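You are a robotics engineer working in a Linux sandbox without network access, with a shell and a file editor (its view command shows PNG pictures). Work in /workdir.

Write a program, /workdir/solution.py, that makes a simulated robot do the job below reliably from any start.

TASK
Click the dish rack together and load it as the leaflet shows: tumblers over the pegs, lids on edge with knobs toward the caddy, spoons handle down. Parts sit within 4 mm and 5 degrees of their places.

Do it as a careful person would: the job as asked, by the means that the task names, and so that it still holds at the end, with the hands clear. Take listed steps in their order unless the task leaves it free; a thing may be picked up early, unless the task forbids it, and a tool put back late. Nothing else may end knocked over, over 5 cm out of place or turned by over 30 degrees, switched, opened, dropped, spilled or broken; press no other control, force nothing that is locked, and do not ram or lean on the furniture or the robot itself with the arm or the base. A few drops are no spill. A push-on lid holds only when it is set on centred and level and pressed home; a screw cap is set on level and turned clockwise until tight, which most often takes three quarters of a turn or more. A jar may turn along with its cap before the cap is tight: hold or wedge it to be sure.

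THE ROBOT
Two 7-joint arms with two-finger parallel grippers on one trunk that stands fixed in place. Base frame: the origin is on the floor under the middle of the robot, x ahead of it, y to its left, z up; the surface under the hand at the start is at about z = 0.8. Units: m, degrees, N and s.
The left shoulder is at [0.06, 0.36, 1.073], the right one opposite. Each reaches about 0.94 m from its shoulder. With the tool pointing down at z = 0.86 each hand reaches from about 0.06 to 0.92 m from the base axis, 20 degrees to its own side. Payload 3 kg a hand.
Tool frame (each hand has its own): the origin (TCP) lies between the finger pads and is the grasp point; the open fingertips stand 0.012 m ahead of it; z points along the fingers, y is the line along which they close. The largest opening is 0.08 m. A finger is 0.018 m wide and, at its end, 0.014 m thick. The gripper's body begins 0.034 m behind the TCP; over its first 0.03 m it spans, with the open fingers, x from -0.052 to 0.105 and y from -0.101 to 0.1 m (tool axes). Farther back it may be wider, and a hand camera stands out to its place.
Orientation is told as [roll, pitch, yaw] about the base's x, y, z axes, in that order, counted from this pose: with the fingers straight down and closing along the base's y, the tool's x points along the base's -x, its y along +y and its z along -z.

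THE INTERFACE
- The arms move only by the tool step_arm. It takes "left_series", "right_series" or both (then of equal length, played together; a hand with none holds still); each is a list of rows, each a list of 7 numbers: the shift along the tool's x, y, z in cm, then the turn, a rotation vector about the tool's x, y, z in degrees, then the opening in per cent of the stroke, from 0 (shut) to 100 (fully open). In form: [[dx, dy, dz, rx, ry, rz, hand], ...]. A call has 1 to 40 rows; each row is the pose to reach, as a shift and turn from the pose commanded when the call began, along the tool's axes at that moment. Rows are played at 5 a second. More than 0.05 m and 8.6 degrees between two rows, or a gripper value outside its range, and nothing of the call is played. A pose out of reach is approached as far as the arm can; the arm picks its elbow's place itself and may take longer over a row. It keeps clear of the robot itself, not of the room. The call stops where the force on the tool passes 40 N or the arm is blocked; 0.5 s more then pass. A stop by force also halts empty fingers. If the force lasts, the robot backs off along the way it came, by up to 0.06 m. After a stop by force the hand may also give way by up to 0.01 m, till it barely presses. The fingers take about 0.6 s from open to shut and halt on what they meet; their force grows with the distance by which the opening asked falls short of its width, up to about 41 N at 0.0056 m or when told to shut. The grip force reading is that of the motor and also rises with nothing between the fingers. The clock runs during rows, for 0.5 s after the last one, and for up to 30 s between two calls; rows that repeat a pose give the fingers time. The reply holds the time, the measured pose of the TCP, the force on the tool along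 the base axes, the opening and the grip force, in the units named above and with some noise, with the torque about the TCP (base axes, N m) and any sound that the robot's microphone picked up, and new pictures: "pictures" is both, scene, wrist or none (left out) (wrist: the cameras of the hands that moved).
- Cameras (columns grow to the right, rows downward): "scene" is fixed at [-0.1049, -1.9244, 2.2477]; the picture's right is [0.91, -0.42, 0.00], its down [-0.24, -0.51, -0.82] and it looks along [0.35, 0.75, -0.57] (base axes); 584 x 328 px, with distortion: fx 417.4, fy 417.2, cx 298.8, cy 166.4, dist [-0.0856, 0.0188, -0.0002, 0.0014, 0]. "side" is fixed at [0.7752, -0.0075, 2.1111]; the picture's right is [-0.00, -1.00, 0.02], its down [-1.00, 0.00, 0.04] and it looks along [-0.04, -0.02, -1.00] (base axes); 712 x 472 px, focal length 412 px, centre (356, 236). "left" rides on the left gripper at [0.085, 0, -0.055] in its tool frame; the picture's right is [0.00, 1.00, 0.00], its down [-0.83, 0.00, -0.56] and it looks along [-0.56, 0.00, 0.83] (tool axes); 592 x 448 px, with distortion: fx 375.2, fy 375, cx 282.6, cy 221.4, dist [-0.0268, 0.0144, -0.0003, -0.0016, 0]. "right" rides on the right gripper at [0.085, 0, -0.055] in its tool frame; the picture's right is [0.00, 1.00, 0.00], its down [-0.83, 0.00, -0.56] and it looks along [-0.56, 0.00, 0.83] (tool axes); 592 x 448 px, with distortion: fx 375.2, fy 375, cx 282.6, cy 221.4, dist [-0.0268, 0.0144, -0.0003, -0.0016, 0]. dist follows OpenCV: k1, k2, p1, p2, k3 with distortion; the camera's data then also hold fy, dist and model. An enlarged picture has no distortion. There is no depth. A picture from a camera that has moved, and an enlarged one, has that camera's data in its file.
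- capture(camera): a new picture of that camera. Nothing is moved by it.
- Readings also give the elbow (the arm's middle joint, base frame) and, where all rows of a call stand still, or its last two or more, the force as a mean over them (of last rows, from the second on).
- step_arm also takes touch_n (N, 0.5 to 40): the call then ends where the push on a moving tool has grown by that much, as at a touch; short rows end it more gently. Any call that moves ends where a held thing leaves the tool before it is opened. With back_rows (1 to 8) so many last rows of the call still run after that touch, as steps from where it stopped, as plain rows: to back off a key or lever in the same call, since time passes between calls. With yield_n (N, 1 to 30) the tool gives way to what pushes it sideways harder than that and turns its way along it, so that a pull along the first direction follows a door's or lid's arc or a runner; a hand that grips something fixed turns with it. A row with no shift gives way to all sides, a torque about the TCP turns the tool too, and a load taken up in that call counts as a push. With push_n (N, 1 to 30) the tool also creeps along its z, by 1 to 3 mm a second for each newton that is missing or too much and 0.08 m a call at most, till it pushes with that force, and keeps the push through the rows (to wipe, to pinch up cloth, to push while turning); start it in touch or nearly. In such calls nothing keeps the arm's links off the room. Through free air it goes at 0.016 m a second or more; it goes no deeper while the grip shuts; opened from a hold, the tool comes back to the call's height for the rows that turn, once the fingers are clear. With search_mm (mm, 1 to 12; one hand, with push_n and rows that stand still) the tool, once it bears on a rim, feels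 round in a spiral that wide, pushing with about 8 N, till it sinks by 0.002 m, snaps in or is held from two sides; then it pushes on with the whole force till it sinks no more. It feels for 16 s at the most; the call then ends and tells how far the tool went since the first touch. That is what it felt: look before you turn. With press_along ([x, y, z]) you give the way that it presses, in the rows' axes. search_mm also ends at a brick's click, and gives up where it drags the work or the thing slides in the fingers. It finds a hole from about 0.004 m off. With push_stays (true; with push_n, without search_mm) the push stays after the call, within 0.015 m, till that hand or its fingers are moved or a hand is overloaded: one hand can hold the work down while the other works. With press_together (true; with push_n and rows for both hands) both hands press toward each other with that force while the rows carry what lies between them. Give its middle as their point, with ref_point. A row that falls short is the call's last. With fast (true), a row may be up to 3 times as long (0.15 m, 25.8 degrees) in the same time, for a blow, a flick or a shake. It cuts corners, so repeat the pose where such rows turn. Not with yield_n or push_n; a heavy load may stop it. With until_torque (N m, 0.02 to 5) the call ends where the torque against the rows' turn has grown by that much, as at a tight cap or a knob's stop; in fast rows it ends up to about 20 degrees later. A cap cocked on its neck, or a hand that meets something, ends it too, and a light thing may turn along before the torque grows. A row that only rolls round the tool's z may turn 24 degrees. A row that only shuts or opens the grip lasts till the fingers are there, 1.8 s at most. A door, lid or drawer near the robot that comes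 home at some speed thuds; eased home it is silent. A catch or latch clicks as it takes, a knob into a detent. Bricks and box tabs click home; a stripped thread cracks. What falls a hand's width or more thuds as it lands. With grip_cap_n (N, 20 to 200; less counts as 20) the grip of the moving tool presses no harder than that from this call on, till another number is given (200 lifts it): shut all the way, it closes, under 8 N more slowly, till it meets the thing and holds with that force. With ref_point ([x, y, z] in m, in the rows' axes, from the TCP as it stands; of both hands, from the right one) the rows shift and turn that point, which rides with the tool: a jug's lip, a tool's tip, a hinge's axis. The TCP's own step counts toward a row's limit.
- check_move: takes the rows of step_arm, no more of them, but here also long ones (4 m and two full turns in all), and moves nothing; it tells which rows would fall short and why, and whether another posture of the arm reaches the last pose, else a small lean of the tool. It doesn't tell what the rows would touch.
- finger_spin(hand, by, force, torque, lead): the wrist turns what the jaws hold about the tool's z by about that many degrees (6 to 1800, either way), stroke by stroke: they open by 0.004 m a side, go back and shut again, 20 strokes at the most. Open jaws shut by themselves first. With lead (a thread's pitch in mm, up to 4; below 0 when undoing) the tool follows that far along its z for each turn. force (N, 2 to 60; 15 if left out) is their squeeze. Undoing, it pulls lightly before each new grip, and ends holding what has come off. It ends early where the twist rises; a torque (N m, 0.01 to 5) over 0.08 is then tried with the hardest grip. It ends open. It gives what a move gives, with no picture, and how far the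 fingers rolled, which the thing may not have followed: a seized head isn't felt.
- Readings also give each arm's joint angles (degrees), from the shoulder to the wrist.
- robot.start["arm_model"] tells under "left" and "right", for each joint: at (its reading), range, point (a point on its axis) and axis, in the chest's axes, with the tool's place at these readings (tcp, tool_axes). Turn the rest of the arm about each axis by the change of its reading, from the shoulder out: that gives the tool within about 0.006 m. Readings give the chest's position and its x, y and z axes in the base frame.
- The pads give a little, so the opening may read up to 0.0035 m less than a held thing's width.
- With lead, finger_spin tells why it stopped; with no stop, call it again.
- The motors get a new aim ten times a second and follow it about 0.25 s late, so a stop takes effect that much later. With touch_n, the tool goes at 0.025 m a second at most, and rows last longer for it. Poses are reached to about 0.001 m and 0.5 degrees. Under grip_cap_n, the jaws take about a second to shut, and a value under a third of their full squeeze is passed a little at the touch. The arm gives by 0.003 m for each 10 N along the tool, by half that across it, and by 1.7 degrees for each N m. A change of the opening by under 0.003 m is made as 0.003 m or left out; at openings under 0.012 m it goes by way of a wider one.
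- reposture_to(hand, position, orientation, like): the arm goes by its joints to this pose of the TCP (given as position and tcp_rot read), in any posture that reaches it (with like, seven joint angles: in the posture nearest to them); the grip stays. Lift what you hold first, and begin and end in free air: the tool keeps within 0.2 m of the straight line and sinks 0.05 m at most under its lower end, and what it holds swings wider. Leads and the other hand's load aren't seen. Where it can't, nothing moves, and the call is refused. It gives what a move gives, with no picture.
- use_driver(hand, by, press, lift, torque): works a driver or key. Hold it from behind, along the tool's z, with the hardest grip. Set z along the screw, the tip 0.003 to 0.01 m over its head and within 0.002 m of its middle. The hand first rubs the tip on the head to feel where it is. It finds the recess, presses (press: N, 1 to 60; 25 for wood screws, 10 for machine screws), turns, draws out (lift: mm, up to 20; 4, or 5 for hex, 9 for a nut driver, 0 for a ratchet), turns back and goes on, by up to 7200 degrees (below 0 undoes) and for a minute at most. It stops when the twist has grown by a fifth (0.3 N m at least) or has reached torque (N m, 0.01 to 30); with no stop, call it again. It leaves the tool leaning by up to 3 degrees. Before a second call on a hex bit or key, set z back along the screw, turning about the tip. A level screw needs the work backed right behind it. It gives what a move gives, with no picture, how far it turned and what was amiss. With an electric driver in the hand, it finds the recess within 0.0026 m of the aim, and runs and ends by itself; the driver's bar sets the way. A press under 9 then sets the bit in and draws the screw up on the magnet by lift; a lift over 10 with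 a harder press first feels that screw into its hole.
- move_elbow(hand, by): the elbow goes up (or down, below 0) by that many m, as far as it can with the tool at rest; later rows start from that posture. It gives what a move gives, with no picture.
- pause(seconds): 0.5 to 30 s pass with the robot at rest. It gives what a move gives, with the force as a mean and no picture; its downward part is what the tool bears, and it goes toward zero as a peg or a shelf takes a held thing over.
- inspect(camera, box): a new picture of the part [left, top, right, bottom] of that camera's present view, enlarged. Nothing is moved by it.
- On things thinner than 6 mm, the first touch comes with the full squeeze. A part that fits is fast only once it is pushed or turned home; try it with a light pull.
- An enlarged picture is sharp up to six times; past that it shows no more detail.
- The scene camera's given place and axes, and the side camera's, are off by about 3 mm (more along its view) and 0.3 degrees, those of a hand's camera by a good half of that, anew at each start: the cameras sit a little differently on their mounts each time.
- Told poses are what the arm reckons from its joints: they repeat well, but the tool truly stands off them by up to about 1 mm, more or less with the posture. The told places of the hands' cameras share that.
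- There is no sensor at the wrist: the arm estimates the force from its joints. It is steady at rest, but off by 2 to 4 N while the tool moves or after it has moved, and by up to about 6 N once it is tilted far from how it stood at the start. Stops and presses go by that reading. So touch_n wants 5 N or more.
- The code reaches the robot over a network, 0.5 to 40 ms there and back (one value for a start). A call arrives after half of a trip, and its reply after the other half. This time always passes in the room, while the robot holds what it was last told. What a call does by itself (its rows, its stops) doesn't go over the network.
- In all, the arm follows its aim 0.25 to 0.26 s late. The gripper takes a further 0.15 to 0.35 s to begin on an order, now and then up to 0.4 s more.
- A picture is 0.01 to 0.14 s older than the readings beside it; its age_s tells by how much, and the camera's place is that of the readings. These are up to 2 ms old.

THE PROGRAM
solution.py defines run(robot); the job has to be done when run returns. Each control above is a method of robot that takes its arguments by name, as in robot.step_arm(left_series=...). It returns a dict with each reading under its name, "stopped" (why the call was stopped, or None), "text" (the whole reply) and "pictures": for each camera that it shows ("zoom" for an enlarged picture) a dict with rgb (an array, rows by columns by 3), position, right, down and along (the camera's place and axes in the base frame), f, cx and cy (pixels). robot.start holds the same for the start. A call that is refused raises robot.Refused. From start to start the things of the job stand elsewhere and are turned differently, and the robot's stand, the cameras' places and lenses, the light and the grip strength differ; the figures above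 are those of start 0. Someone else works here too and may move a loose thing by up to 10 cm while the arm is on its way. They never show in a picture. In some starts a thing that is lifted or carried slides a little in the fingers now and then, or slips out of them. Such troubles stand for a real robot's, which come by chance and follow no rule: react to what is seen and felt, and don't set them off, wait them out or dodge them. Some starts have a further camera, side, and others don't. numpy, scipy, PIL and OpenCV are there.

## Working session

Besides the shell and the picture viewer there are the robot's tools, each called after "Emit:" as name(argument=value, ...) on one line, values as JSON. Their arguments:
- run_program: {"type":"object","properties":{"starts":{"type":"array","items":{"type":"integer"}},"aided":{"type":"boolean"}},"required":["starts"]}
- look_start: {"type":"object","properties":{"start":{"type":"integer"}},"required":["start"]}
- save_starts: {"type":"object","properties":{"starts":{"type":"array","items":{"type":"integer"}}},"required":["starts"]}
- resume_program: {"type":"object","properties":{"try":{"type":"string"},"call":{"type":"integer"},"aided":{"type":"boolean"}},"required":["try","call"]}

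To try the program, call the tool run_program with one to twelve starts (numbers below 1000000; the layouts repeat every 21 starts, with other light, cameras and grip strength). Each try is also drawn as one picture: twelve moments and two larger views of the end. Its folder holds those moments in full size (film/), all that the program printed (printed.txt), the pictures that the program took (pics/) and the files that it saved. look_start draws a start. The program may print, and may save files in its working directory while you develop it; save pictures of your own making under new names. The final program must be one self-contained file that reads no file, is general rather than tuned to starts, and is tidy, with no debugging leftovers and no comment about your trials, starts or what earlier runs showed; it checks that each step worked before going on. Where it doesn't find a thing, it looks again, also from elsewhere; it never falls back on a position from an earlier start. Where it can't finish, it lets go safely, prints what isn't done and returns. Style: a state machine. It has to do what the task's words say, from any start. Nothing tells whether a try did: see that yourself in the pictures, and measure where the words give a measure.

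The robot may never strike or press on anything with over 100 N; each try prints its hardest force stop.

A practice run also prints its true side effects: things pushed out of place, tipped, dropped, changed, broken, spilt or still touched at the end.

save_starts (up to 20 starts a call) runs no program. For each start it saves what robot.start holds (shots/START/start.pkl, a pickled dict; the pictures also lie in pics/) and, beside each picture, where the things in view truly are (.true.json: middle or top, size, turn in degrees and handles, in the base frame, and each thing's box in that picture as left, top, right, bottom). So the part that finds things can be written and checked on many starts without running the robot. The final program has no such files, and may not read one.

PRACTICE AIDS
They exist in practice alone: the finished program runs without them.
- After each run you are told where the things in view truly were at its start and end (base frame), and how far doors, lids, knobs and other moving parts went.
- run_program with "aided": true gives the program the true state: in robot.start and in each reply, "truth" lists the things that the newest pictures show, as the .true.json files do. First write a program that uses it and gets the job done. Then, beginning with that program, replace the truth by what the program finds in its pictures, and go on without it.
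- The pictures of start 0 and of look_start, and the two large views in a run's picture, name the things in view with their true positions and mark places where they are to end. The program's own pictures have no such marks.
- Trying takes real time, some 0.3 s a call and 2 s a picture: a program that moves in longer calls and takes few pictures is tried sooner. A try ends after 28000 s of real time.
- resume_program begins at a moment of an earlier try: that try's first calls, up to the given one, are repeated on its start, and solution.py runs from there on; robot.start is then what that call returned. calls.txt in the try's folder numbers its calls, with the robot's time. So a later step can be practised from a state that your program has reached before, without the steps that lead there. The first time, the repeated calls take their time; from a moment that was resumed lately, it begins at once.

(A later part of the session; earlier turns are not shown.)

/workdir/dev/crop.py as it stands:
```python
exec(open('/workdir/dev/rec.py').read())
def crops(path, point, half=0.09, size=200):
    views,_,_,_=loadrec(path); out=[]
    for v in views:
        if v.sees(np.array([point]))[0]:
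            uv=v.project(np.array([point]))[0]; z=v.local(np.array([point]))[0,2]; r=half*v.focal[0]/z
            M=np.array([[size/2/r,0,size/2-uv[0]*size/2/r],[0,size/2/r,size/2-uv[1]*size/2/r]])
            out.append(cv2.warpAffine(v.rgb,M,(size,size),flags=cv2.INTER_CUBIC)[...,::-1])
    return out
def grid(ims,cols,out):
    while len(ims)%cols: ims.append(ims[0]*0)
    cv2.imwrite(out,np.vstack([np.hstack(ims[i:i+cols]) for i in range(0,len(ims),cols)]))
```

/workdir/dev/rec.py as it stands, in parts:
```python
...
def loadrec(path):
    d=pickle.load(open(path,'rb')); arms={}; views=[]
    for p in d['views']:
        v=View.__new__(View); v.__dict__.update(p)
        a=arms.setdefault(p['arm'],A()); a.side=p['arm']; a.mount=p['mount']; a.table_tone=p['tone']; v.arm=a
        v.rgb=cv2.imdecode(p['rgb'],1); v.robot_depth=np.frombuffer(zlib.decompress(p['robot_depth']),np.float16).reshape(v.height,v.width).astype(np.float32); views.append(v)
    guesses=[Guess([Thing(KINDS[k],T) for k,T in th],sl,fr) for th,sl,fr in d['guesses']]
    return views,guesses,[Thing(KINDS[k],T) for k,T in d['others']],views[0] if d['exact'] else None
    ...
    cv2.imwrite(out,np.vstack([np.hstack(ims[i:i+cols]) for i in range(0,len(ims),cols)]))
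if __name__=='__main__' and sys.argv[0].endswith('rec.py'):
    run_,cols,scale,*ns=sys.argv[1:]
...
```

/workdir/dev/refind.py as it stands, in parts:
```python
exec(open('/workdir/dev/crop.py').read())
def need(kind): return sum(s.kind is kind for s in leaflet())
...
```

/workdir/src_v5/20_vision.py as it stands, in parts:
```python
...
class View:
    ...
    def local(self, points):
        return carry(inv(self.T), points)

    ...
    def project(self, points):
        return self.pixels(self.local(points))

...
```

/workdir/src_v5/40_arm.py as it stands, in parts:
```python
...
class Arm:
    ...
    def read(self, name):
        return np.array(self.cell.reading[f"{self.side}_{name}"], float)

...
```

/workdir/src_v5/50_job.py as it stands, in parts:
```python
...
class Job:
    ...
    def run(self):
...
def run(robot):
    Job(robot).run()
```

Emit:
run_program(starts=[0,1,2,3,4,5,6,8,9,10,11,12])

```text
start 0: the program ran to its end; ended at 169 s after 102 calls; force stops 0; side effects: none; picture: runs/032_start0/film.png
truly, at the start (base frame, m): rack base middle [0.881, -0.001, 0.829], turned -80.0 degrees; small tumbler middle [0.469, -0.372, 0.844], turned -93.0 degrees; small tumbler middle [0.465, -0.477, 0.844], turned -93.0 degrees; small tumbler middle [0.46, -0.582, 0.844], turned -93.0 degrees; small tumbler middle [0.564, -0.376, 0.844], turned -93.0 degrees; small tumbler middle [0.56, -0.481, 0.844], turned -93.0 degrees; small tumbler middle [0.555, -0.586, 0.844], turned -93.0 degrees; rack basket middle [0.877, 0.356, 0.837], turned -93.0 degrees; large washed lid middle [0.858, -0.404, 0.823], turned -93.0 degrees; large washed lid middle [0.85, -0.589, 0.823], turned -93.0 degrees; small washed lid middle [0.691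, -0.432, 0.823], turned -83.0 degrees; small washed lid middle [0.686, -0.594, 0.823], turned 11.0 degrees; spoon caddy middle [0.5, 0.463, 0.842], turned 51.0 degrees; red-handled spoon middle [0.528, 0.023, 0.805], turned 96.0 degrees; red-handled spoon middle [0.484, -0.047, 0.805], turned 91.0 degrees; red-handled spoon middle [0.545, -0.102, 0.805], turned 94.0 degrees
truly, at the end (base frame, m): rack base middle [0.761, -0.02, 0.829], turned -4.0 degrees; small tumbler middle [0.469, -0.372, 0.844], turned -93.0 degrees; small tumbler middle [0.465, -0.477, 0.844], turned -93.0 degrees; small tumbler middle [0.46, -0.582, 0.844], turned -93.0 degrees; small tumbler middle [0.564, -0.376, 0.844], turned -93.0 degrees; small tumbler middle [0.56, -0.481, 0.844], turned -93.0 degrees; small tumbler middle [0.555, -0.586, 0.844], turned -93.0 degrees; rack basket middle [0.877, 0.356, 0.838], turned -93.0 degrees; large washed lid middle [0.858, -0.404, 0.823], turned -93.0 degrees; large washed lid middle [0.85, -0.589, 0.823], turned -93.0 degrees; small washed lid middle [0.691, -0.432, 0.823], turned -83.0 degrees; small washed lid middle [0.686, -0.594, 0.823], turned 11.0 degrees; spoon caddy middle [0.5, 0.463, 0.842], turned 51.0 degrees; red-handled spoon middle [0.528, 0.023, 0.805], turned 96.0 degrees; red-handled spoon middle [0.484, -0.047, 0.805], turned 91.0 degrees; red-handled spoon middle [0.545, -0.102, 0.805], turned 94.0 degrees
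survey 1 missing []
DROP end panel 1 leg 2/2 share 0.60 [751.9 149.0 1009.3]
carry: the panel has left the hand
survey 2 missing ['panel']
Not done: end panel 1, end panel 2, tumbler 1, tumbler 2, tumbler 3, tumbler 4, tumbler 5, tumbler 6, basket, lid 1, lid 2, lid 3, lid 4, caddy, spoon 1, spoon 2, spoon 3, spoon 4, spoon 5
calls 102 sim 168.8 real 823

start 1: the program ran to its end; ended at 200 s after 133 calls; force stops 0; side effects: none; picture: runs/032_start1/film.png
truly, at the start (base frame, m): rack base middle [0.874, -0.021, 0.829], turned -97.0 degrees; small tumbler middle [0.469, -0.418, 0.844], turned -91.0 degrees; small tumbler middle [0.468, -0.523, 0.844], turned -91.0 degrees; small tumbler middle [0.467, -0.628, 0.844], turned -91.0 degrees; small tumbler middle [0.564, -0.419, 0.844], turned -91.0 degrees; small tumbler middle [0.563, -0.524, 0.844], turned -91.0 degrees; small tumbler middle [0.562, -0.629, 0.844], turned -91.0 degrees; rack basket middle [0.831, 0.325, 0.837], turned -174.0 degrees; large washed lid middle [0.859, -0.438, 0.823], turned -91.0 degrees; large washed lid middle [0.857, -0.623, 0.823], turned -91.0 degrees; small washed lid middle [0.692, -0.324, 0.822], turned 110.0 degrees; small washed lid middle [0.687, -0.606, 0.823], turned -91.0 degrees; spoon caddy middle [0.572, 0.456, 0.842], turned -94.0 degrees; red-handled spoon middle [0.518, 0.041, 0.805], turned 89.0 degrees; red-handled spoon middle [0.54, -0.039, 0.805], turned 82.0 degrees; red-handled spoon middle [0.5, -0.111, 0.805], turned 95.0 degrees
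truly, at the end (base frame, m): rack base middle [0.76, -0.07, 0.829], turned 176.0 degrees; small tumbler middle [0.469, -0.418, 0.844], turned -91.0 degrees; small tumbler middle [0.468, -0.523, 0.844], turned -91.0 degrees; small tumbler middle [0.467, -0.628, 0.844], turned -91.0 degrees; small tumbler middle [0.564, -0.419, 0.844], turned -91.0 degrees; small tumbler middle [0.563, -0.524, 0.844], turned -91.0 degrees; small tumbler middle [0.562, -0.629, 0.844], turned -91.0 degrees; rack basket middle [0.831, 0.325, 0.837], turned -174.0 degrees; large washed lid middle [0.859, -0.438, 0.823], turned -91.0 degrees; large washed lid middle [0.857, -0.623, 0.823], turned -91.0 degrees; small washed lid middle [0.692, -0.324, 0.822], turned 110.0 degrees; small washed lid middle [0.687, -0.606, 0.823], turned -91.0 degrees; spoon caddy middle [0.572, 0.456, 0.842], turned -94.0 degrees; red-handled spoon middle [0.518, 0.041, 0.805], turned 89.0 degrees; red-handled spoon middle [0.54, -0.039, 0.805], turned 82.0 degrees; red-handled spoon middle [0.5, -0.111, 0.805], turned 95.0 degrees
survey 1 missing []
DROP end panel 2 leg 1/2 share 0.45 [674.4 -14.7 1015.5]
carry: the panel has left the hand
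survey 2 missing ['panel']
Not done: end panel 2, tumbler 1, tumbler 2, tumbler 3, tumbler 4, tumbler 5, tumbler 6, basket, lid 1, lid 2, lid 3, lid 4, caddy, spoon 1, spoon 2, spoon 3, spoon 4, spoon 5
calls 133 sim 199.8 real 845

start 2: the program ran to its end; ended at 164 s after 101 calls; force stops 0; side effects: none; picture: runs/032_start2/film.png
truly, at the start (base frame, m): rack base middle [0.745, -0.072, 0.829], turned 171.0 degrees; small tumbler middle [0.46, -0.369, 0.844], turned -91.0 degrees; small tumbler middle [0.458, -0.474, 0.844], turned -91.0 degrees; small tumbler middle [0.456, -0.579, 0.844], turned -91.0 degrees; small tumbler middle [0.555, -0.371, 0.844], turned -91.0 degrees; small tumbler middle [0.553, -0.476, 0.844], turned -91.0 degrees; small tumbler middle [0.551, -0.581, 0.844], turned -91.0 degrees; rack basket middle [0.904, 0.353, 0.837], turned -160.0 degrees; large washed lid middle [0.849, -0.391, 0.823], turned -91.0 degrees; large washed lid middle [0.846, -0.576, 0.823], turned -91.0 degrees; small washed lid middle [0.679, -0.393, 0.823], turned -91.0 degrees; small washed lid middle [0.684, -0.633, 0.823], turned 10.0 degrees; spoon caddy middle [0.606, 0.473, 0.842], turned 0.0 degrees; red-handled spoon middle [0.486, 0.096, 0.805], turned 83.0 degrees; red-handled spoon middle [0.512, 0.024, 0.805], turned 95.0 degrees; red-handled spoon middle [0.512, -0.044, 0.805], turned 89.0 degrees
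truly, at the end (base frame, m): rack base middle [0.761, -0.079, 0.829], turned -180.0 degrees; small tumbler middle [0.46, -0.369, 0.844], turned -91.0 degrees; small tumbler middle [0.458, -0.474, 0.844], turned -91.0 degrees; small tumbler middle [0.456, -0.579, 0.844], turned -91.0 degrees; small tumbler middle [0.555, -0.371, 0.844], turned -91.0 degrees; small tumbler middle [0.553, -0.476, 0.844], turned -91.0 degrees; small tumbler middle [0.551, -0.581, 0.844], turned -91.0 degrees; rack basket middle [0.904, 0.353, 0.837], turned -160.0 degrees; large washed lid middle [0.849, -0.391, 0.823], turned -91.0 degrees; large washed lid middle [0.846, -0.576, 0.823], turned -91.0 degrees; small washed lid middle [0.679, -0.393, 0.823], turned -91.0 degrees; small washed lid middle [0.684, -0.633, 0.823], turned 10.0 degrees; spoon caddy middle [0.606, 0.473, 0.842], turned 0.0 degrees; red-handled spoon middle [0.486, 0.096, 0.805], turned 83.0 degrees; red-handled spoon middle [0.512, 0.024, 0.805], turned 95.0 degrees; red-handled spoon middle [0.512, -0.044, 0.805], turned 89.0 degrees
survey 1 missing []
DROP end panel 1 leg 1/1 share 0.14 [642.3 289.6 999.1]
carry: the panel has left the hand
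survey 2 missing ['panel']
Not done: end panel 1, end panel 2, tumbler 1, tumbler 2, tumbler 3, tumbler 4, tumbler 5, tumbler 6, basket, lid 1, lid 2, lid 3, lid 4, caddy, spoon 1, spoon 2, spoon 3, spoon 4, spoon 5
calls 100 sim 164.3 real 839

start 3: the program ran to its end; ended at 163 s after 101 calls; force stops 0; side effects: none; picture: runs/032_start3/film.png
truly, at the start (base frame, m): rack base middle [0.797, -0.098, 0.829], turned -163.0 degrees; small tumbler middle [0.467, -0.405, 0.844], turned -91.0 degrees; small tumbler middle [0.464, -0.51, 0.844], turned -91.0 degrees; small tumbler middle [0.461, -0.615, 0.844], turned -91.0 degrees; small tumbler middle [0.562, -0.408, 0.844], turned -91.0 degrees; small tumbler middle [0.559, -0.513, 0.844], turned -91.0 degrees; small tumbler middle [0.556, -0.618, 0.844], turned -91.0 degrees; rack basket middle [0.726, 0.358, 0.837], turned 177.0 degrees; large washed lid middle [0.856, -0.43, 0.823], turned -91.0 degrees; large washed lid middle [0.851, -0.615, 0.823], turned -91.0 degrees; small washed lid middle [0.686, -0.431, 0.823], turned -91.0 degrees; small washed lid middle [0.682, -0.596, 0.823], turned -91.0 degrees; spoon caddy middle [0.517, 0.431, 0.842], turned -63.0 degrees; red-handled spoon middle [0.5, 0.044, 0.805], turned 92.0 degrees; red-handled spoon middle [0.526, -0.021, 0.805], turned 100.0 degrees; red-handled spoon middle [0.516, -0.099, 0.805], turned 99.0 degrees
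truly, at the end (base frame, m): rack base middle [0.759, -0.099, 0.829], turned 180.0 degrees; small tumbler middle [0.467, -0.405, 0.844], turned -91.0 degrees; small tumbler middle [0.464, -0.51, 0.844], turned -91.0 degrees; small tumbler middle [0.461, -0.615, 0.844], turned -91.0 degrees; small tumbler middle [0.562, -0.408, 0.844], turned -91.0 degrees; small tumbler middle [0.559, -0.513, 0.844], turned -91.0 degrees; small tumbler middle [0.556, -0.618, 0.844], turned -91.0 degrees; rack basket middle [0.726, 0.358, 0.837], turned 177.0 degrees; large washed lid middle [0.856, -0.43, 0.823], turned -91.0 degrees; large washed lid middle [0.851, -0.615, 0.823], turned -91.0 degrees; small washed lid middle [0.686, -0.431, 0.823], turned -91.0 degrees; small washed lid middle [0.682, -0.596, 0.823], turned -91.0 degrees; spoon caddy middle [0.517, 0.431, 0.842], turned -63.0 degrees; red-handled spoon middle [0.498, 0.036, 0.805], turned 113.0 degrees; red-handled spoon middle [0.526, -0.021, 0.805], turned 100.0 degrees; red-handled spoon middle [0.516, -0.099, 0.805], turned 99.0 degrees
survey 1 missing []
DROP end panel 1 leg 2/2 share 0.48 [659.3 119.8 1026.8]
  #58 heard: thud
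carry: the panel has left the hand
survey 2 missing ['panel']
Not done: end panel 1, end panel 2, tumbler 1, tumbler 2, tumbler 3, tumbler 4, tumbler 5, tumbler 6, basket, lid 1, lid 2, lid 3, lid 4, caddy, spoon 1, spoon 2, spoon 3, spoon 4, spoon 5
calls 101 sim 162.8 real 710

start 4: the program ran to its end; ended at 153 s after 99 calls; force stops 0; side effects: none; picture: runs/032_start4/film.png
truly, at the start (base frame, m): rack base middle [0.736, -0.169, 0.829], turned -175.0 degrees; small tumbler middle [0.477, -0.473, 0.844], turned -89.0 degrees; small tumbler middle [0.48, -0.578, 0.844], turned -89.0 degrees; small tumbler middle [0.482, -0.683, 0.844], turned -89.0 degrees; small tumbler middle [0.572, -0.471, 0.844], turned -89.0 degrees; small tumbler middle [0.575, -0.576, 0.844], turned -89.0 degrees; small tumbler middle [0.577, -0.681, 0.844], turned -89.0 degrees; rack basket middle [0.919, 0.285, 0.837], turned -25.0 degrees; large washed lid middle [0.867, -0.48, 0.823], turned -89.0 degrees; large washed lid middle [0.872, -0.665, 0.823], turned -89.0 degrees; small washed lid middle [0.698, -0.489, 0.823], turned -89.0 degrees; small washed lid middle [0.712, -0.685, 0.823], turned 84.0 degrees; spoon caddy middle [0.537, 0.394, 0.842], turned -158.0 degrees; red-handled spoon middle [0.496, -0.016, 0.805], turned 103.0 degrees; red-handled spoon middle [0.507, -0.089, 0.805], turned 91.0 degrees; red-handled spoon middle [0.499, -0.152, 0.805], turned 83.0 degrees
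truly, at the end (base frame, m): rack base middle [0.761, -0.112, 0.829], turned 180.0 degrees; small tumbler middle [0.477, -0.473, 0.844], turned -89.0 degrees; small tumbler middle [0.48, -0.578, 0.844], turned -89.0 degrees; small tumbler middle [0.482, -0.683, 0.844], turned -89.0 degrees; small tumbler middle [0.572, -0.471, 0.844], turned -89.0 degrees; small tumbler middle [0.575, -0.576, 0.844], turned -89.0 degrees; small tumbler middle [0.577, -0.681, 0.844], turned -89.0 degrees; rack basket middle [0.919, 0.285, 0.837], turned -25.0 degrees; large washed lid middle [0.867, -0.48, 0.823], turned -89.0 degrees; large washed lid middle [0.872, -0.665, 0.823], turned -89.0 degrees; small washed lid middle [0.698, -0.489, 0.823], turned -89.0 degrees; small washed lid middle [0.712, -0.685, 0.823], turned 84.0 degrees; spoon caddy middle [0.537, 0.394, 0.842], turned -158.0 degrees; red-handled spoon middle [0.496, -0.016, 0.805], turned 103.0 degrees; red-handled spoon middle [0.507, -0.089, 0.805], turned 91.0 degrees; red-handled spoon middle [0.499, -0.152, 0.805], turned 83.0 degrees
survey 1 missing []
DROP end panel 1 leg 1/2 share 0.88 [634.3 135.6 1033.1]
carry: the panel has left the hand
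survey 2 missing ['panel']
Not done: end panel 1, end panel 2, tumbler 1, tumbler 2, tumbler 3, tumbler 4, tumbler 5, tumbler 6, basket, lid 1, lid 2, lid 3, lid 4, caddy, spoon 1, spoon 2, spoon 3, spoon 4, spoon 5
calls 99 sim 153.1 real 791

start 5: the program ran to its end; ended at 164 s after 101 calls; force stops 0; side effects: none; picture: runs/032_start5/film.png
truly, at the start (base frame, m): rack base middle [0.813, -0.056, 0.829], turned -79.0 degrees; small tumbler middle [0.463, -0.438, 0.844], turned -87.0 degrees; small tumbler middle [0.468, -0.543, 0.844], turned -87.0 degrees; small tumbler middle [0.473, -0.648, 0.844], turned -87.0 degrees; small tumbler middle [0.557, -0.433, 0.844], turned -87.0 degrees; small tumbler middle [0.563, -0.538, 0.844], turned -87.0 degrees; small tumbler middle [0.568, -0.643, 0.844], turned -87.0 degrees; rack basket middle [0.944, 0.342, 0.837], turned -57.0 degrees; large washed lid middle [0.848, -0.325, 0.822], turned 7.0 degrees; large washed lid middle [0.867, -0.663, 0.823], turned -171.0 degrees; small washed lid middle [0.683, -0.447, 0.823], turned -87.0 degrees; small washed lid middle [0.675, -0.626, 0.823], turned -175.0 degrees; spoon caddy middle [0.494, 0.451, 0.842], turned 52.0 degrees; red-handled spoon middle [0.495, 0.025, 0.805], turned 98.0 degrees; red-handled spoon middle [0.52, -0.048, 0.805], turned 94.0 degrees; red-handled spoon middle [0.507, -0.115, 0.805], turned 88.0 degrees
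truly, at the end (base frame, m): rack base middle [0.759, -0.06, 0.829], turned -176.0 degrees; small tumbler middle [0.463, -0.438, 0.844], turned -87.0 degrees; small tumbler middle [0.468, -0.543, 0.844], turned -87.0 degrees; small tumbler middle [0.473, -0.648, 0.844], turned -87.0 degrees; small tumbler middle [0.557, -0.433, 0.844], turned -87.0 degrees; small tumbler middle [0.563, -0.538, 0.844], turned -87.0 degrees; small tumbler middle [0.568, -0.643, 0.844], turned -87.0 degrees; rack basket middle [0.944, 0.342, 0.837], turned -57.0 degrees; large washed lid middle [0.848, -0.325, 0.822], turned 7.0 degrees; large washed lid middle [0.867, -0.663, 0.823], turned -171.0 degrees; small washed lid middle [0.683, -0.447, 0.823], turned -87.0 degrees; small washed lid middle [0.675, -0.626, 0.823], turned -175.0 degrees; spoon caddy middle [0.494, 0.451, 0.842], turned 52.0 degrees; red-handled spoon middle [0.495, 0.025, 0.805], turned 98.0 degrees; red-handled spoon middle [0.52, -0.048, 0.805], turned 94.0 degrees; red-handled spoon middle [0.507, -0.115, 0.805], turned 88.0 degrees
survey 1 missing []
DROP end panel 1 leg 1/1 share 0.49 [686.5 169.1 1001.1]
carry: the panel has left the hand
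survey 2 missing ['panel']
Not done: end panel 1, end panel 2, tumbler 1, tumbler 2, tumbler 3, tumbler 4, tumbler 5, tumbler 6, basket, lid 1, lid 2, lid 3, lid 4, caddy, spoon 1, spoon 2, spoon 3, spoon 4, spoon 5
calls 101 sim 163.9 real 829

start 6: the program ran to its end; ended at 205 s after 134 calls; force stops 0; side effects: none; picture: runs/032_start6/film.png
truly, at the start (base frame, m): rack base middle [0.884, -0.117, 0.829], turned 109.0 degrees; small tumbler middle [0.457, -0.474, 0.844], turned -91.0 degrees; small tumbler middle [0.455, -0.579, 0.844], turned -91.0 degrees; small tumbler middle [0.452, -0.684, 0.844], turned -91.0 degrees; small tumbler middle [0.552, -0.476, 0.844], turned -91.0 degrees; small tumbler middle [0.55, -0.581, 0.844], turned -91.0 degrees; small tumbler middle [0.547, -0.686, 0.844], turned -91.0 degrees; rack basket middle [0.906, 0.239, 0.837], turned 75.0 degrees; large washed lid middle [0.846, -0.497, 0.823], turned -91.0 degrees; large washed lid middle [0.856, -0.678, 0.823], turned 84.0 degrees; small washed lid middle [0.676, -0.499, 0.823], turned -91.0 degrees; small washed lid middle [0.656, -0.693, 0.823], turned -94.0 degrees; spoon caddy middle [0.527, 0.317, 0.842], turned 164.0 degrees; red-handled spoon middle [0.538, -0.071, 0.805], turned 94.0 degrees; red-handled spoon middle [0.547, -0.143, 0.805], turned 85.0 degrees; red-handled spoon middle [0.509, -0.21, 0.805], turned 89.0 degrees
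truly, at the end (base frame, m): rack base middle [0.76, -0.11, 0.829], turned 0.0 degrees; small tumbler middle [0.457, -0.474, 0.844], turned -91.0 degrees; small tumbler middle [0.455, -0.579, 0.844], turned -91.0 degrees; small tumbler middle [0.452, -0.684, 0.844], turned -91.0 degrees; small tumbler middle [0.552, -0.476, 0.844], turned -91.0 degrees; small tumbler middle [0.55, -0.581, 0.844], turned -91.0 degrees; small tumbler middle [0.547, -0.686, 0.844], turned -91.0 degrees; rack basket middle [0.906, 0.239, 0.837], turned 75.0 degrees; large washed lid middle [0.846, -0.497, 0.823], turned -91.0 degrees; large washed lid middle [0.856, -0.678, 0.823], turned 84.0 degrees; small washed lid middle [0.676, -0.499, 0.823], turned -91.0 degrees; small washed lid middle [0.656, -0.693, 0.823], turned -94.0 degrees; spoon caddy middle [0.527, 0.317, 0.842], turned 164.0 degrees; red-handled spoon middle [0.538, -0.071, 0.805], turned 94.0 degrees; red-handled spoon middle [0.547, -0.143, 0.805], turned 85.0 degrees; red-handled spoon middle [0.509, -0.21, 0.805], turned 89.0 degrees
survey 1 missing []
DROP end panel 2 leg 1/2 share 0.60 [556.1 58.5 1090.5]
  #94 heard: thud
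carry: the panel has left the hand
survey 2 missing ['panel']
Not done: end panel 2, tumbler 1, tumbler 2, tumbler 3, tumbler 4, tumbler 5, tumbler 6, basket, lid 1, lid 2, lid 3, lid 4, caddy, spoon 1, spoon 2, spoon 3, spoon 4, spoon 5
calls 134 sim 205.1 real 832

start 8: the program ran to its end; ended at 161 s after 99 calls; force stops 0; side effects: none; picture: runs/032_start8/film.png
truly, at the start (base frame, m): rack base middle [0.726, -0.098, 0.829], turned -180.0 degrees; small tumbler middle [0.466, -0.378, 0.844], turned -92.0 degrees; small tumbler middle [0.463, -0.483, 0.844], turned -92.0 degrees; small tumbler middle [0.46, -0.588, 0.844], turned -92.0 degrees; small tumbler middle [0.561, -0.38, 0.844], turned -92.0 degrees; small tumbler middle [0.558, -0.485, 0.844], turned -92.0 degrees; small tumbler middle [0.555, -0.59, 0.844], turned -92.0 degrees; rack basket middle [0.814, 0.363, 0.837], turned 162.0 degrees; large washed lid middle [0.855, -0.404, 0.823], turned -92.0 degrees; large washed lid middle [0.85, -0.589, 0.823], turned -92.0 degrees; small washed lid middle [0.697, -0.37, 0.823], turned -7.0 degrees; small washed lid middle [0.68, -0.569, 0.823], turned -92.0 degrees; spoon caddy middle [0.565, 0.466, 0.842], turned -66.0 degrees; red-handled spoon middle [0.509, 0.036, 0.805], turned 82.0 degrees; red-handled spoon middle [0.509, -0.032, 0.805], turned 94.0 degrees; red-handled spoon middle [0.504, -0.105, 0.805], turned 93.0 degrees
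truly, at the end (base frame, m): rack base middle [0.761, -0.091, 0.829], turned 180.0 degrees; small tumbler middle [0.466, -0.378, 0.844], turned -92.0 degrees; small tumbler middle [0.463, -0.483, 0.844], turned -92.0 degrees; small tumbler middle [0.46, -0.588, 0.844], turned -92.0 degrees; small tumbler middle [0.561, -0.38, 0.844], turned -92.0 degrees; small tumbler middle [0.558, -0.485, 0.844], turned -92.0 degrees; small tumbler middle [0.555, -0.59, 0.844], turned -92.0 degrees; rack basket middle [0.814, 0.363, 0.837], turned 162.0 degrees; large washed lid middle [0.855, -0.404, 0.823], turned -92.0 degrees; large washed lid middle [0.85, -0.589, 0.823], turned -92.0 degrees; small washed lid middle [0.697, -0.37, 0.823], turned -7.0 degrees; small washed lid middle [0.68, -0.569, 0.823], turned -92.0 degrees; spoon caddy middle [0.565, 0.466, 0.842], turned -66.0 degrees; red-handled spoon middle [0.509, 0.036, 0.805], turned 82.0 degrees; red-handled spoon middle [0.509, -0.032, 0.805], turned 94.0 degrees; red-handled spoon middle [0.504, -0.105, 0.805], turned 93.0 degrees
survey 1 missing []
DROP end panel 1 leg 1/2 share 0.15 [609.7 206.1 1001.4]
carry: the panel has left the hand
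survey 2 missing ['panel']
Not done: end panel 1, end panel 2, tumbler 1, tumbler 2, tumbler 3, tumbler 4, tumbler 5, tumbler 6, basket, lid 1, lid 2, lid 3, lid 4, caddy, spoon 1, spoon 2, spoon 3, spoon 4, spoon 5
calls 99 sim 160.7 real 792

start 9: the program ran to its end; ended at 166 s after 101 calls; force stops 0; side effects: none; picture: runs/032_start9/film.png
truly, at the start (base frame, m): rack base middle [0.801, -0.079, 0.829], turned 174.0 degrees; small tumbler middle [0.472, -0.402, 0.844], turned -88.0 degrees; small tumbler middle [0.474, -0.507, 0.844], turned -88.0 degrees; small tumbler middle [0.477, -0.612, 0.844], turned -88.0 degrees; small tumbler middle [0.567, -0.4, 0.844], turned -88.0 degrees; small tumbler middle [0.569, -0.505, 0.844], turned -88.0 degrees; small tumbler middle [0.572, -0.61, 0.844], turned -88.0 degrees; rack basket middle [0.89, 0.345, 0.837], turned -179.0 degrees; large washed lid middle [0.862, -0.407, 0.823], turned -88.0 degrees; large washed lid middle [0.869, -0.666, 0.823], turned -179.0 degrees; small washed lid middle [0.692, -0.381, 0.823], turned -178.0 degrees; small washed lid middle [0.696, -0.581, 0.823], turned -88.0 degrees; spoon caddy middle [0.593, 0.481, 0.842], turned -138.0 degrees; red-handled spoon middle [0.562, 0.023, 0.805], turned 82.0 degrees; red-handled spoon middle [0.52, -0.039, 0.805], turned 88.0 degrees; red-handled spoon middle [0.491, -0.099, 0.805], turned 86.0 degrees
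truly, at the end (base frame, m): rack base middle [0.771, -0.091, 0.829], turned 176.0 degrees; small tumbler middle [0.472, -0.402, 0.844], turned -88.0 degrees; small tumbler middle [0.474, -0.507, 0.844], turned -88.0 degrees; small tumbler middle [0.477, -0.612, 0.844], turned -88.0 degrees; small tumbler middle [0.567, -0.4, 0.844], turned -88.0 degrees; small tumbler middle [0.569, -0.505, 0.844], turned -88.0 degrees; small tumbler middle [0.572, -0.61, 0.844], turned -88.0 degrees; rack basket middle [0.89, 0.345, 0.837], turned -179.0 degrees; large washed lid middle [0.862, -0.407, 0.823], turned -88.0 degrees; large washed lid middle [0.869, -0.666, 0.823], turned -179.0 degrees; small washed lid middle [0.692, -0.381, 0.823], turned -178.0 degrees; small washed lid middle [0.696, -0.581, 0.823], turned -88.0 degrees; spoon caddy middle [0.593, 0.481, 0.842], turned -138.0 degrees; red-handled spoon middle [0.562, 0.023, 0.805], turned 82.0 degrees; red-handled spoon middle [0.52, -0.039, 0.805], turned 88.0 degrees; red-handled spoon middle [0.491, -0.099, 0.805], turned 86.0 degrees
survey 1 missing []
DROP end panel 1 leg 1/1 share 0.25 [682.4 181.8 1012.8]
carry: the panel has left the hand
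survey 2 missing []
Not done: end panel 1, end panel 2, tumbler 1, tumbler 2, tumbler 3, tumbler 4, tumbler 5, tumbler 6, basket, lid 1, lid 2, lid 3, lid 4, caddy, spoon 1, spoon 2, spoon 3, spoon 4, spoon 5
calls 101 sim 166.4 real 801

start 10: the program ran to its end; ended at 202 s after 133 calls; force stops 0; side effects: none; picture: runs/032_start10/film.png
truly, at the start (base frame, m): rack base middle [0.833, -0.039, 0.829], turned -104.0 degrees; small tumbler middle [0.45, -0.44, 0.844], turned -90.0 degrees; small tumbler middle [0.451, -0.545, 0.844], turned -90.0 degrees; small tumbler middle [0.452, -0.65, 0.844], turned -90.0 degrees; small tumbler middle [0.545, -0.44, 0.844], turned -90.0 degrees; small tumbler middle [0.546, -0.545, 0.844], turned -90.0 degrees; small tumbler middle [0.547, -0.65, 0.844], turned -90.0 degrees; rack basket middle [0.845, 0.35, 0.837], turned -176.0 degrees; large washed lid middle [0.861, -0.334, 0.822], turned -86.0 degrees; large washed lid middle [0.842, -0.637, 0.823], turned -90.0 degrees; small washed lid middle [0.7, -0.361, 0.823], turned 1.0 degrees; small washed lid middle [0.672, -0.624, 0.823], turned -90.0 degrees; spoon caddy middle [0.543, 0.402, 0.842], turned 81.0 degrees; red-handled spoon middle [0.508, 0.029, 0.805], turned 94.0 degrees; red-handled spoon middle [0.523, -0.045, 0.805], turned 95.0 degrees; red-handled spoon middle [0.525, -0.11, 0.805], turned 85.0 degrees
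truly, at the end (base frame, m): rack base middle [0.761, -0.061, 0.829], turned -176.0 degrees; small tumbler middle [0.45, -0.44, 0.844], turned -90.0 degrees; small tumbler middle [0.451, -0.545, 0.844], turned -90.0 degrees; small tumbler middle [0.452, -0.65, 0.844], turned -90.0 degrees; small tumbler middle [0.545, -0.44, 0.844], turned -90.0 degrees; small tumbler middle [0.546, -0.545, 0.844], turned -90.0 degrees; small tumbler middle [0.547, -0.65, 0.844], turned -90.0 degrees; rack basket middle [0.845, 0.35, 0.837], turned -176.0 degrees; large washed lid middle [0.861, -0.334, 0.822], turned -86.0 degrees; large washed lid middle [0.842, -0.637, 0.823], turned -90.0 degrees; small washed lid middle [0.7, -0.361, 0.823], turned 1.0 degrees; small washed lid middle [0.672, -0.624, 0.823], turned -90.0 degrees; spoon caddy middle [0.543, 0.402, 0.842], turned 81.0 degrees; red-handled spoon middle [0.505, 0.03, 0.805], turned 93.0 degrees; red-handled spoon middle [0.513, -0.048, 0.805], turned 96.0 degrees; red-handled spoon middle [0.524, -0.109, 0.805], turned 84.0 degrees
survey 1 missing []
DROP end panel 2 leg 1/2 share 0.92 [624.0 -6.5 1034.9]
  #93 heard: thud
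carry: the panel has left the hand
survey 2 missing ['panel']
Not done: end panel 2, tumbler 1, tumbler 2, tumbler 3, tumbler 4, tumbler 5, tumbler 6, basket, lid 1, lid 2, lid 3, lid 4, caddy, spoon 1, spoon 2, spoon 3, spoon 4, spoon 5
calls 133 sim 202.2 real 858

start 11: the program ran to its end; ended at 194 s after 127 calls; force stops 0; side effects: none; picture: runs/032_start11/film.png
truly, at the start (base frame, m): rack base middle [0.785, -0.135, 0.829], turned -172.0 degrees; small tumbler middle [0.47, -0.467, 0.844], turned -88.0 degrees; small tumbler middle [0.473, -0.572, 0.844], turned -88.0 degrees; small tumbler middle [0.477, -0.677, 0.844], turned -88.0 degrees; small tumbler middle [0.565, -0.464, 0.844], turned -88.0 degrees; small tumbler middle [0.568, -0.569, 0.844], turned -88.0 degrees; small tumbler middle [0.572, -0.674, 0.844], turned -88.0 degrees; rack basket middle [0.899, 0.313, 0.837], turned -84.0 degrees; large washed lid middle [0.86, -0.469, 0.823], turned -88.0 degrees; large washed lid middle [0.866, -0.654, 0.823], turned -88.0 degrees; small washed lid middle [0.687, -0.45, 0.823], turned 70.0 degrees; small washed lid middle [0.689, -0.623, 0.823], turned -102.0 degrees; spoon caddy middle [0.576, 0.383, 0.842], turned -151.0 degrees; red-handled spoon middle [0.525, -0.017, 0.805], turned 101.0 degrees; red-handled spoon middle [0.485, -0.098, 0.805], turned 87.0 degrees; red-handled spoon middle [0.533, -0.154, 0.805], turned 89.0 degrees
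truly, at the end (base frame, m): rack base middle [0.76, -0.101, 0.829], turned 180.0 degrees; small tumbler middle [0.47, -0.467, 0.844], turned -88.0 degrees; small tumbler middle [0.473, -0.572, 0.844], turned -88.0 degrees; small tumbler middle [0.477, -0.677, 0.844], turned -88.0 degrees; small tumbler middle [0.565, -0.464, 0.844], turned -88.0 degrees; small tumbler middle [0.568, -0.569, 0.844], turned -88.0 degrees; small tumbler middle [0.572, -0.674, 0.844], turned -88.0 degrees; rack basket middle [0.899, 0.313, 0.837], turned -84.0 degrees; large washed lid middle [0.86, -0.469, 0.823], turned -88.0 degrees; large washed lid middle [0.866, -0.654, 0.823], turned -88.0 degrees; small washed lid middle [0.687, -0.45, 0.823], turned 70.0 degrees; small washed lid middle [0.689, -0.623, 0.823], turned -102.0 degrees; spoon caddy middle [0.576, 0.383, 0.842], turned -151.0 degrees; red-handled spoon middle [0.525, -0.017, 0.805], turned 101.0 degrees; red-handled spoon middle [0.485, -0.098, 0.805], turned 87.0 degrees; red-handled spoon middle [0.533, -0.154, 0.805], turned 89.0 degrees
survey 1 missing []
DROP end panel 2 leg 2/2 share 0.52 [728.2 -197.9 1010.4]
carry: the panel has left the hand
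survey 2 missing ['panel']
Not done: end panel 2, tumbler 1, tumbler 2, tumbler 3, tumbler 4, tumbler 5, tumbler 6, basket, lid 1, lid 2, lid 3, lid 4, caddy, spoon 1, spoon 2, spoon 3, spoon 4, spoon 5
calls 127 sim 194.0 real 799

start 12: the program ran to its end; ended at 209 s after 139 calls; force stops 0; side effects: none; picture: runs/032_start12/film.png
truly, at the start (base frame, m): rack base middle [0.738, -0.05, 0.829], turned 180.0 degrees; small tumbler middle [0.47, -0.35, 0.844], turned -88.0 degrees; small tumbler middle [0.473, -0.455, 0.844], turned -88.0 degrees; small tumbler middle [0.476, -0.56, 0.844], turned -88.0 degrees; small tumbler middle [0.565, -0.347, 0.844], turned -88.0 degrees; small tumbler middle [0.568, -0.452, 0.844], turned -88.0 degrees; small tumbler middle [0.571, -0.557, 0.844], turned -88.0 degrees; rack basket middle [0.907, 0.381, 0.837], turned -170.0 degrees; large washed lid middle [0.861, -0.354, 0.823], turned -88.0 degrees; large washed lid middle [0.866, -0.539, 0.823], turned -88.0 degrees; small washed lid middle [0.691, -0.364, 0.823], turned -88.0 degrees; small washed lid middle [0.699, -0.605, 0.823], turned 93.0 degrees; spoon caddy middle [0.55, 0.454, 0.842], turned -19.0 degrees; red-handled spoon middle [0.519, 0.115, 0.805], turned 99.0 degrees; red-handled spoon middle [0.52, 0.026, 0.805], turned 84.0 degrees; red-handled spoon middle [0.496, -0.057, 0.805], turned 92.0 degrees
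truly, at the end (base frame, m): rack base middle [0.761, -0.048, 0.829], turned -180.0 degrees; small tumbler middle [0.47, -0.35, 0.844], turned -88.0 degrees; small tumbler middle [0.473, -0.455, 0.844], turned -88.0 degrees; small tumbler middle [0.476, -0.56, 0.844], turned -88.0 degrees; small tumbler middle [0.565, -0.347, 0.844], turned -88.0 degrees; small tumbler middle [0.568, -0.452, 0.844], turned -88.0 degrees; small tumbler middle [0.571, -0.557, 0.844], turned -88.0 degrees; rack basket middle [0.907, 0.381, 0.837], turned -170.0 degrees; large washed lid middle [0.861, -0.354, 0.823], turned -88.0 degrees; large washed lid middle [0.866, -0.539, 0.823], turned -88.0 degrees; small washed lid middle [0.691, -0.364, 0.823], turned -88.0 degrees; small washed lid middle [0.699, -0.605, 0.823], turned 93.0 degrees; spoon caddy middle [0.55, 0.454, 0.842], turned -19.0 degrees; red-handled spoon middle [0.519, 0.115, 0.805], turned 99.0 degrees; red-handled spoon middle [0.51, 0.02, 0.805], turned 68.0 degrees; red-handled spoon middle [0.496, -0.057, 0.805], turned 92.0 degrees
survey 1 missing []
DROP end panel 2 leg 1/3 share 0.89 [603.3 149.7 1074.4]
  #95 heard: thud
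carry: the panel has left the hand
survey 2 missing ['panel']
Not done: end panel 2, tumbler 1, tumbler 2, tumbler 3, tumbler 4, tumbler 5, tumbler 6, basket, lid 1, lid 2, lid 3, lid 4, caddy, spoon 1, spoon 2, spoon 3, spoon 4, spoon 5
calls 138 sim 208.5 real 826
```

```bash
cd /workdir && cat > dev/land.py <<'E'
exec(open('/workdir/dev/crop.py').read())
import re
def landing(run, k=-1, half=0.24, size=250, n=2, z=0.84):
    txt=open(f'runs/{run}/printed.txt').read(); p=[float(x)/1000 for x in re.findall(r'DROP.*\[(.*)\]',txt)[k][0:].split()]; p[2]=z
    views=loadrec(sorted(glob.glob(f'runs/{run}/rec/*survey*'))[k])[0]
    views=sorted(views,key=lambda v:norm(v.project(np.array([p]))[0]-v.centre))[:n]; out=[]
    for v in views:
        uv=v.project(np.array([p]))[0]; r=half*v.focal[0]/v.local(np.array([p]))[0,2]
        M=np.array([[size/2/r,0,size/2-uv[0]*size/2/r],[0,size/2/r,size/2-uv[1]*size/2/r]])
        im=cv2.warpAffine(v.rgb,M,(size,size),flags=cv2.INTER_AREA)[...,::-1].copy(); cv2.putText(im,run[9:],(4,20),0,0.7,(0,255,255),2); out.append(im)
    return out
if __name__=='__main__' and sys.argv[0].endswith('land.py'):
    grid(sum((landing(d[5:]) for d in sorted(glob.glob(f'runs/{sys.argv[1]}_*'),key=lambda d:int(d.split('start')[1]))),[]),6,'v/c.png')
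E
python dev/land.py 032
```

```text
(no output)
```

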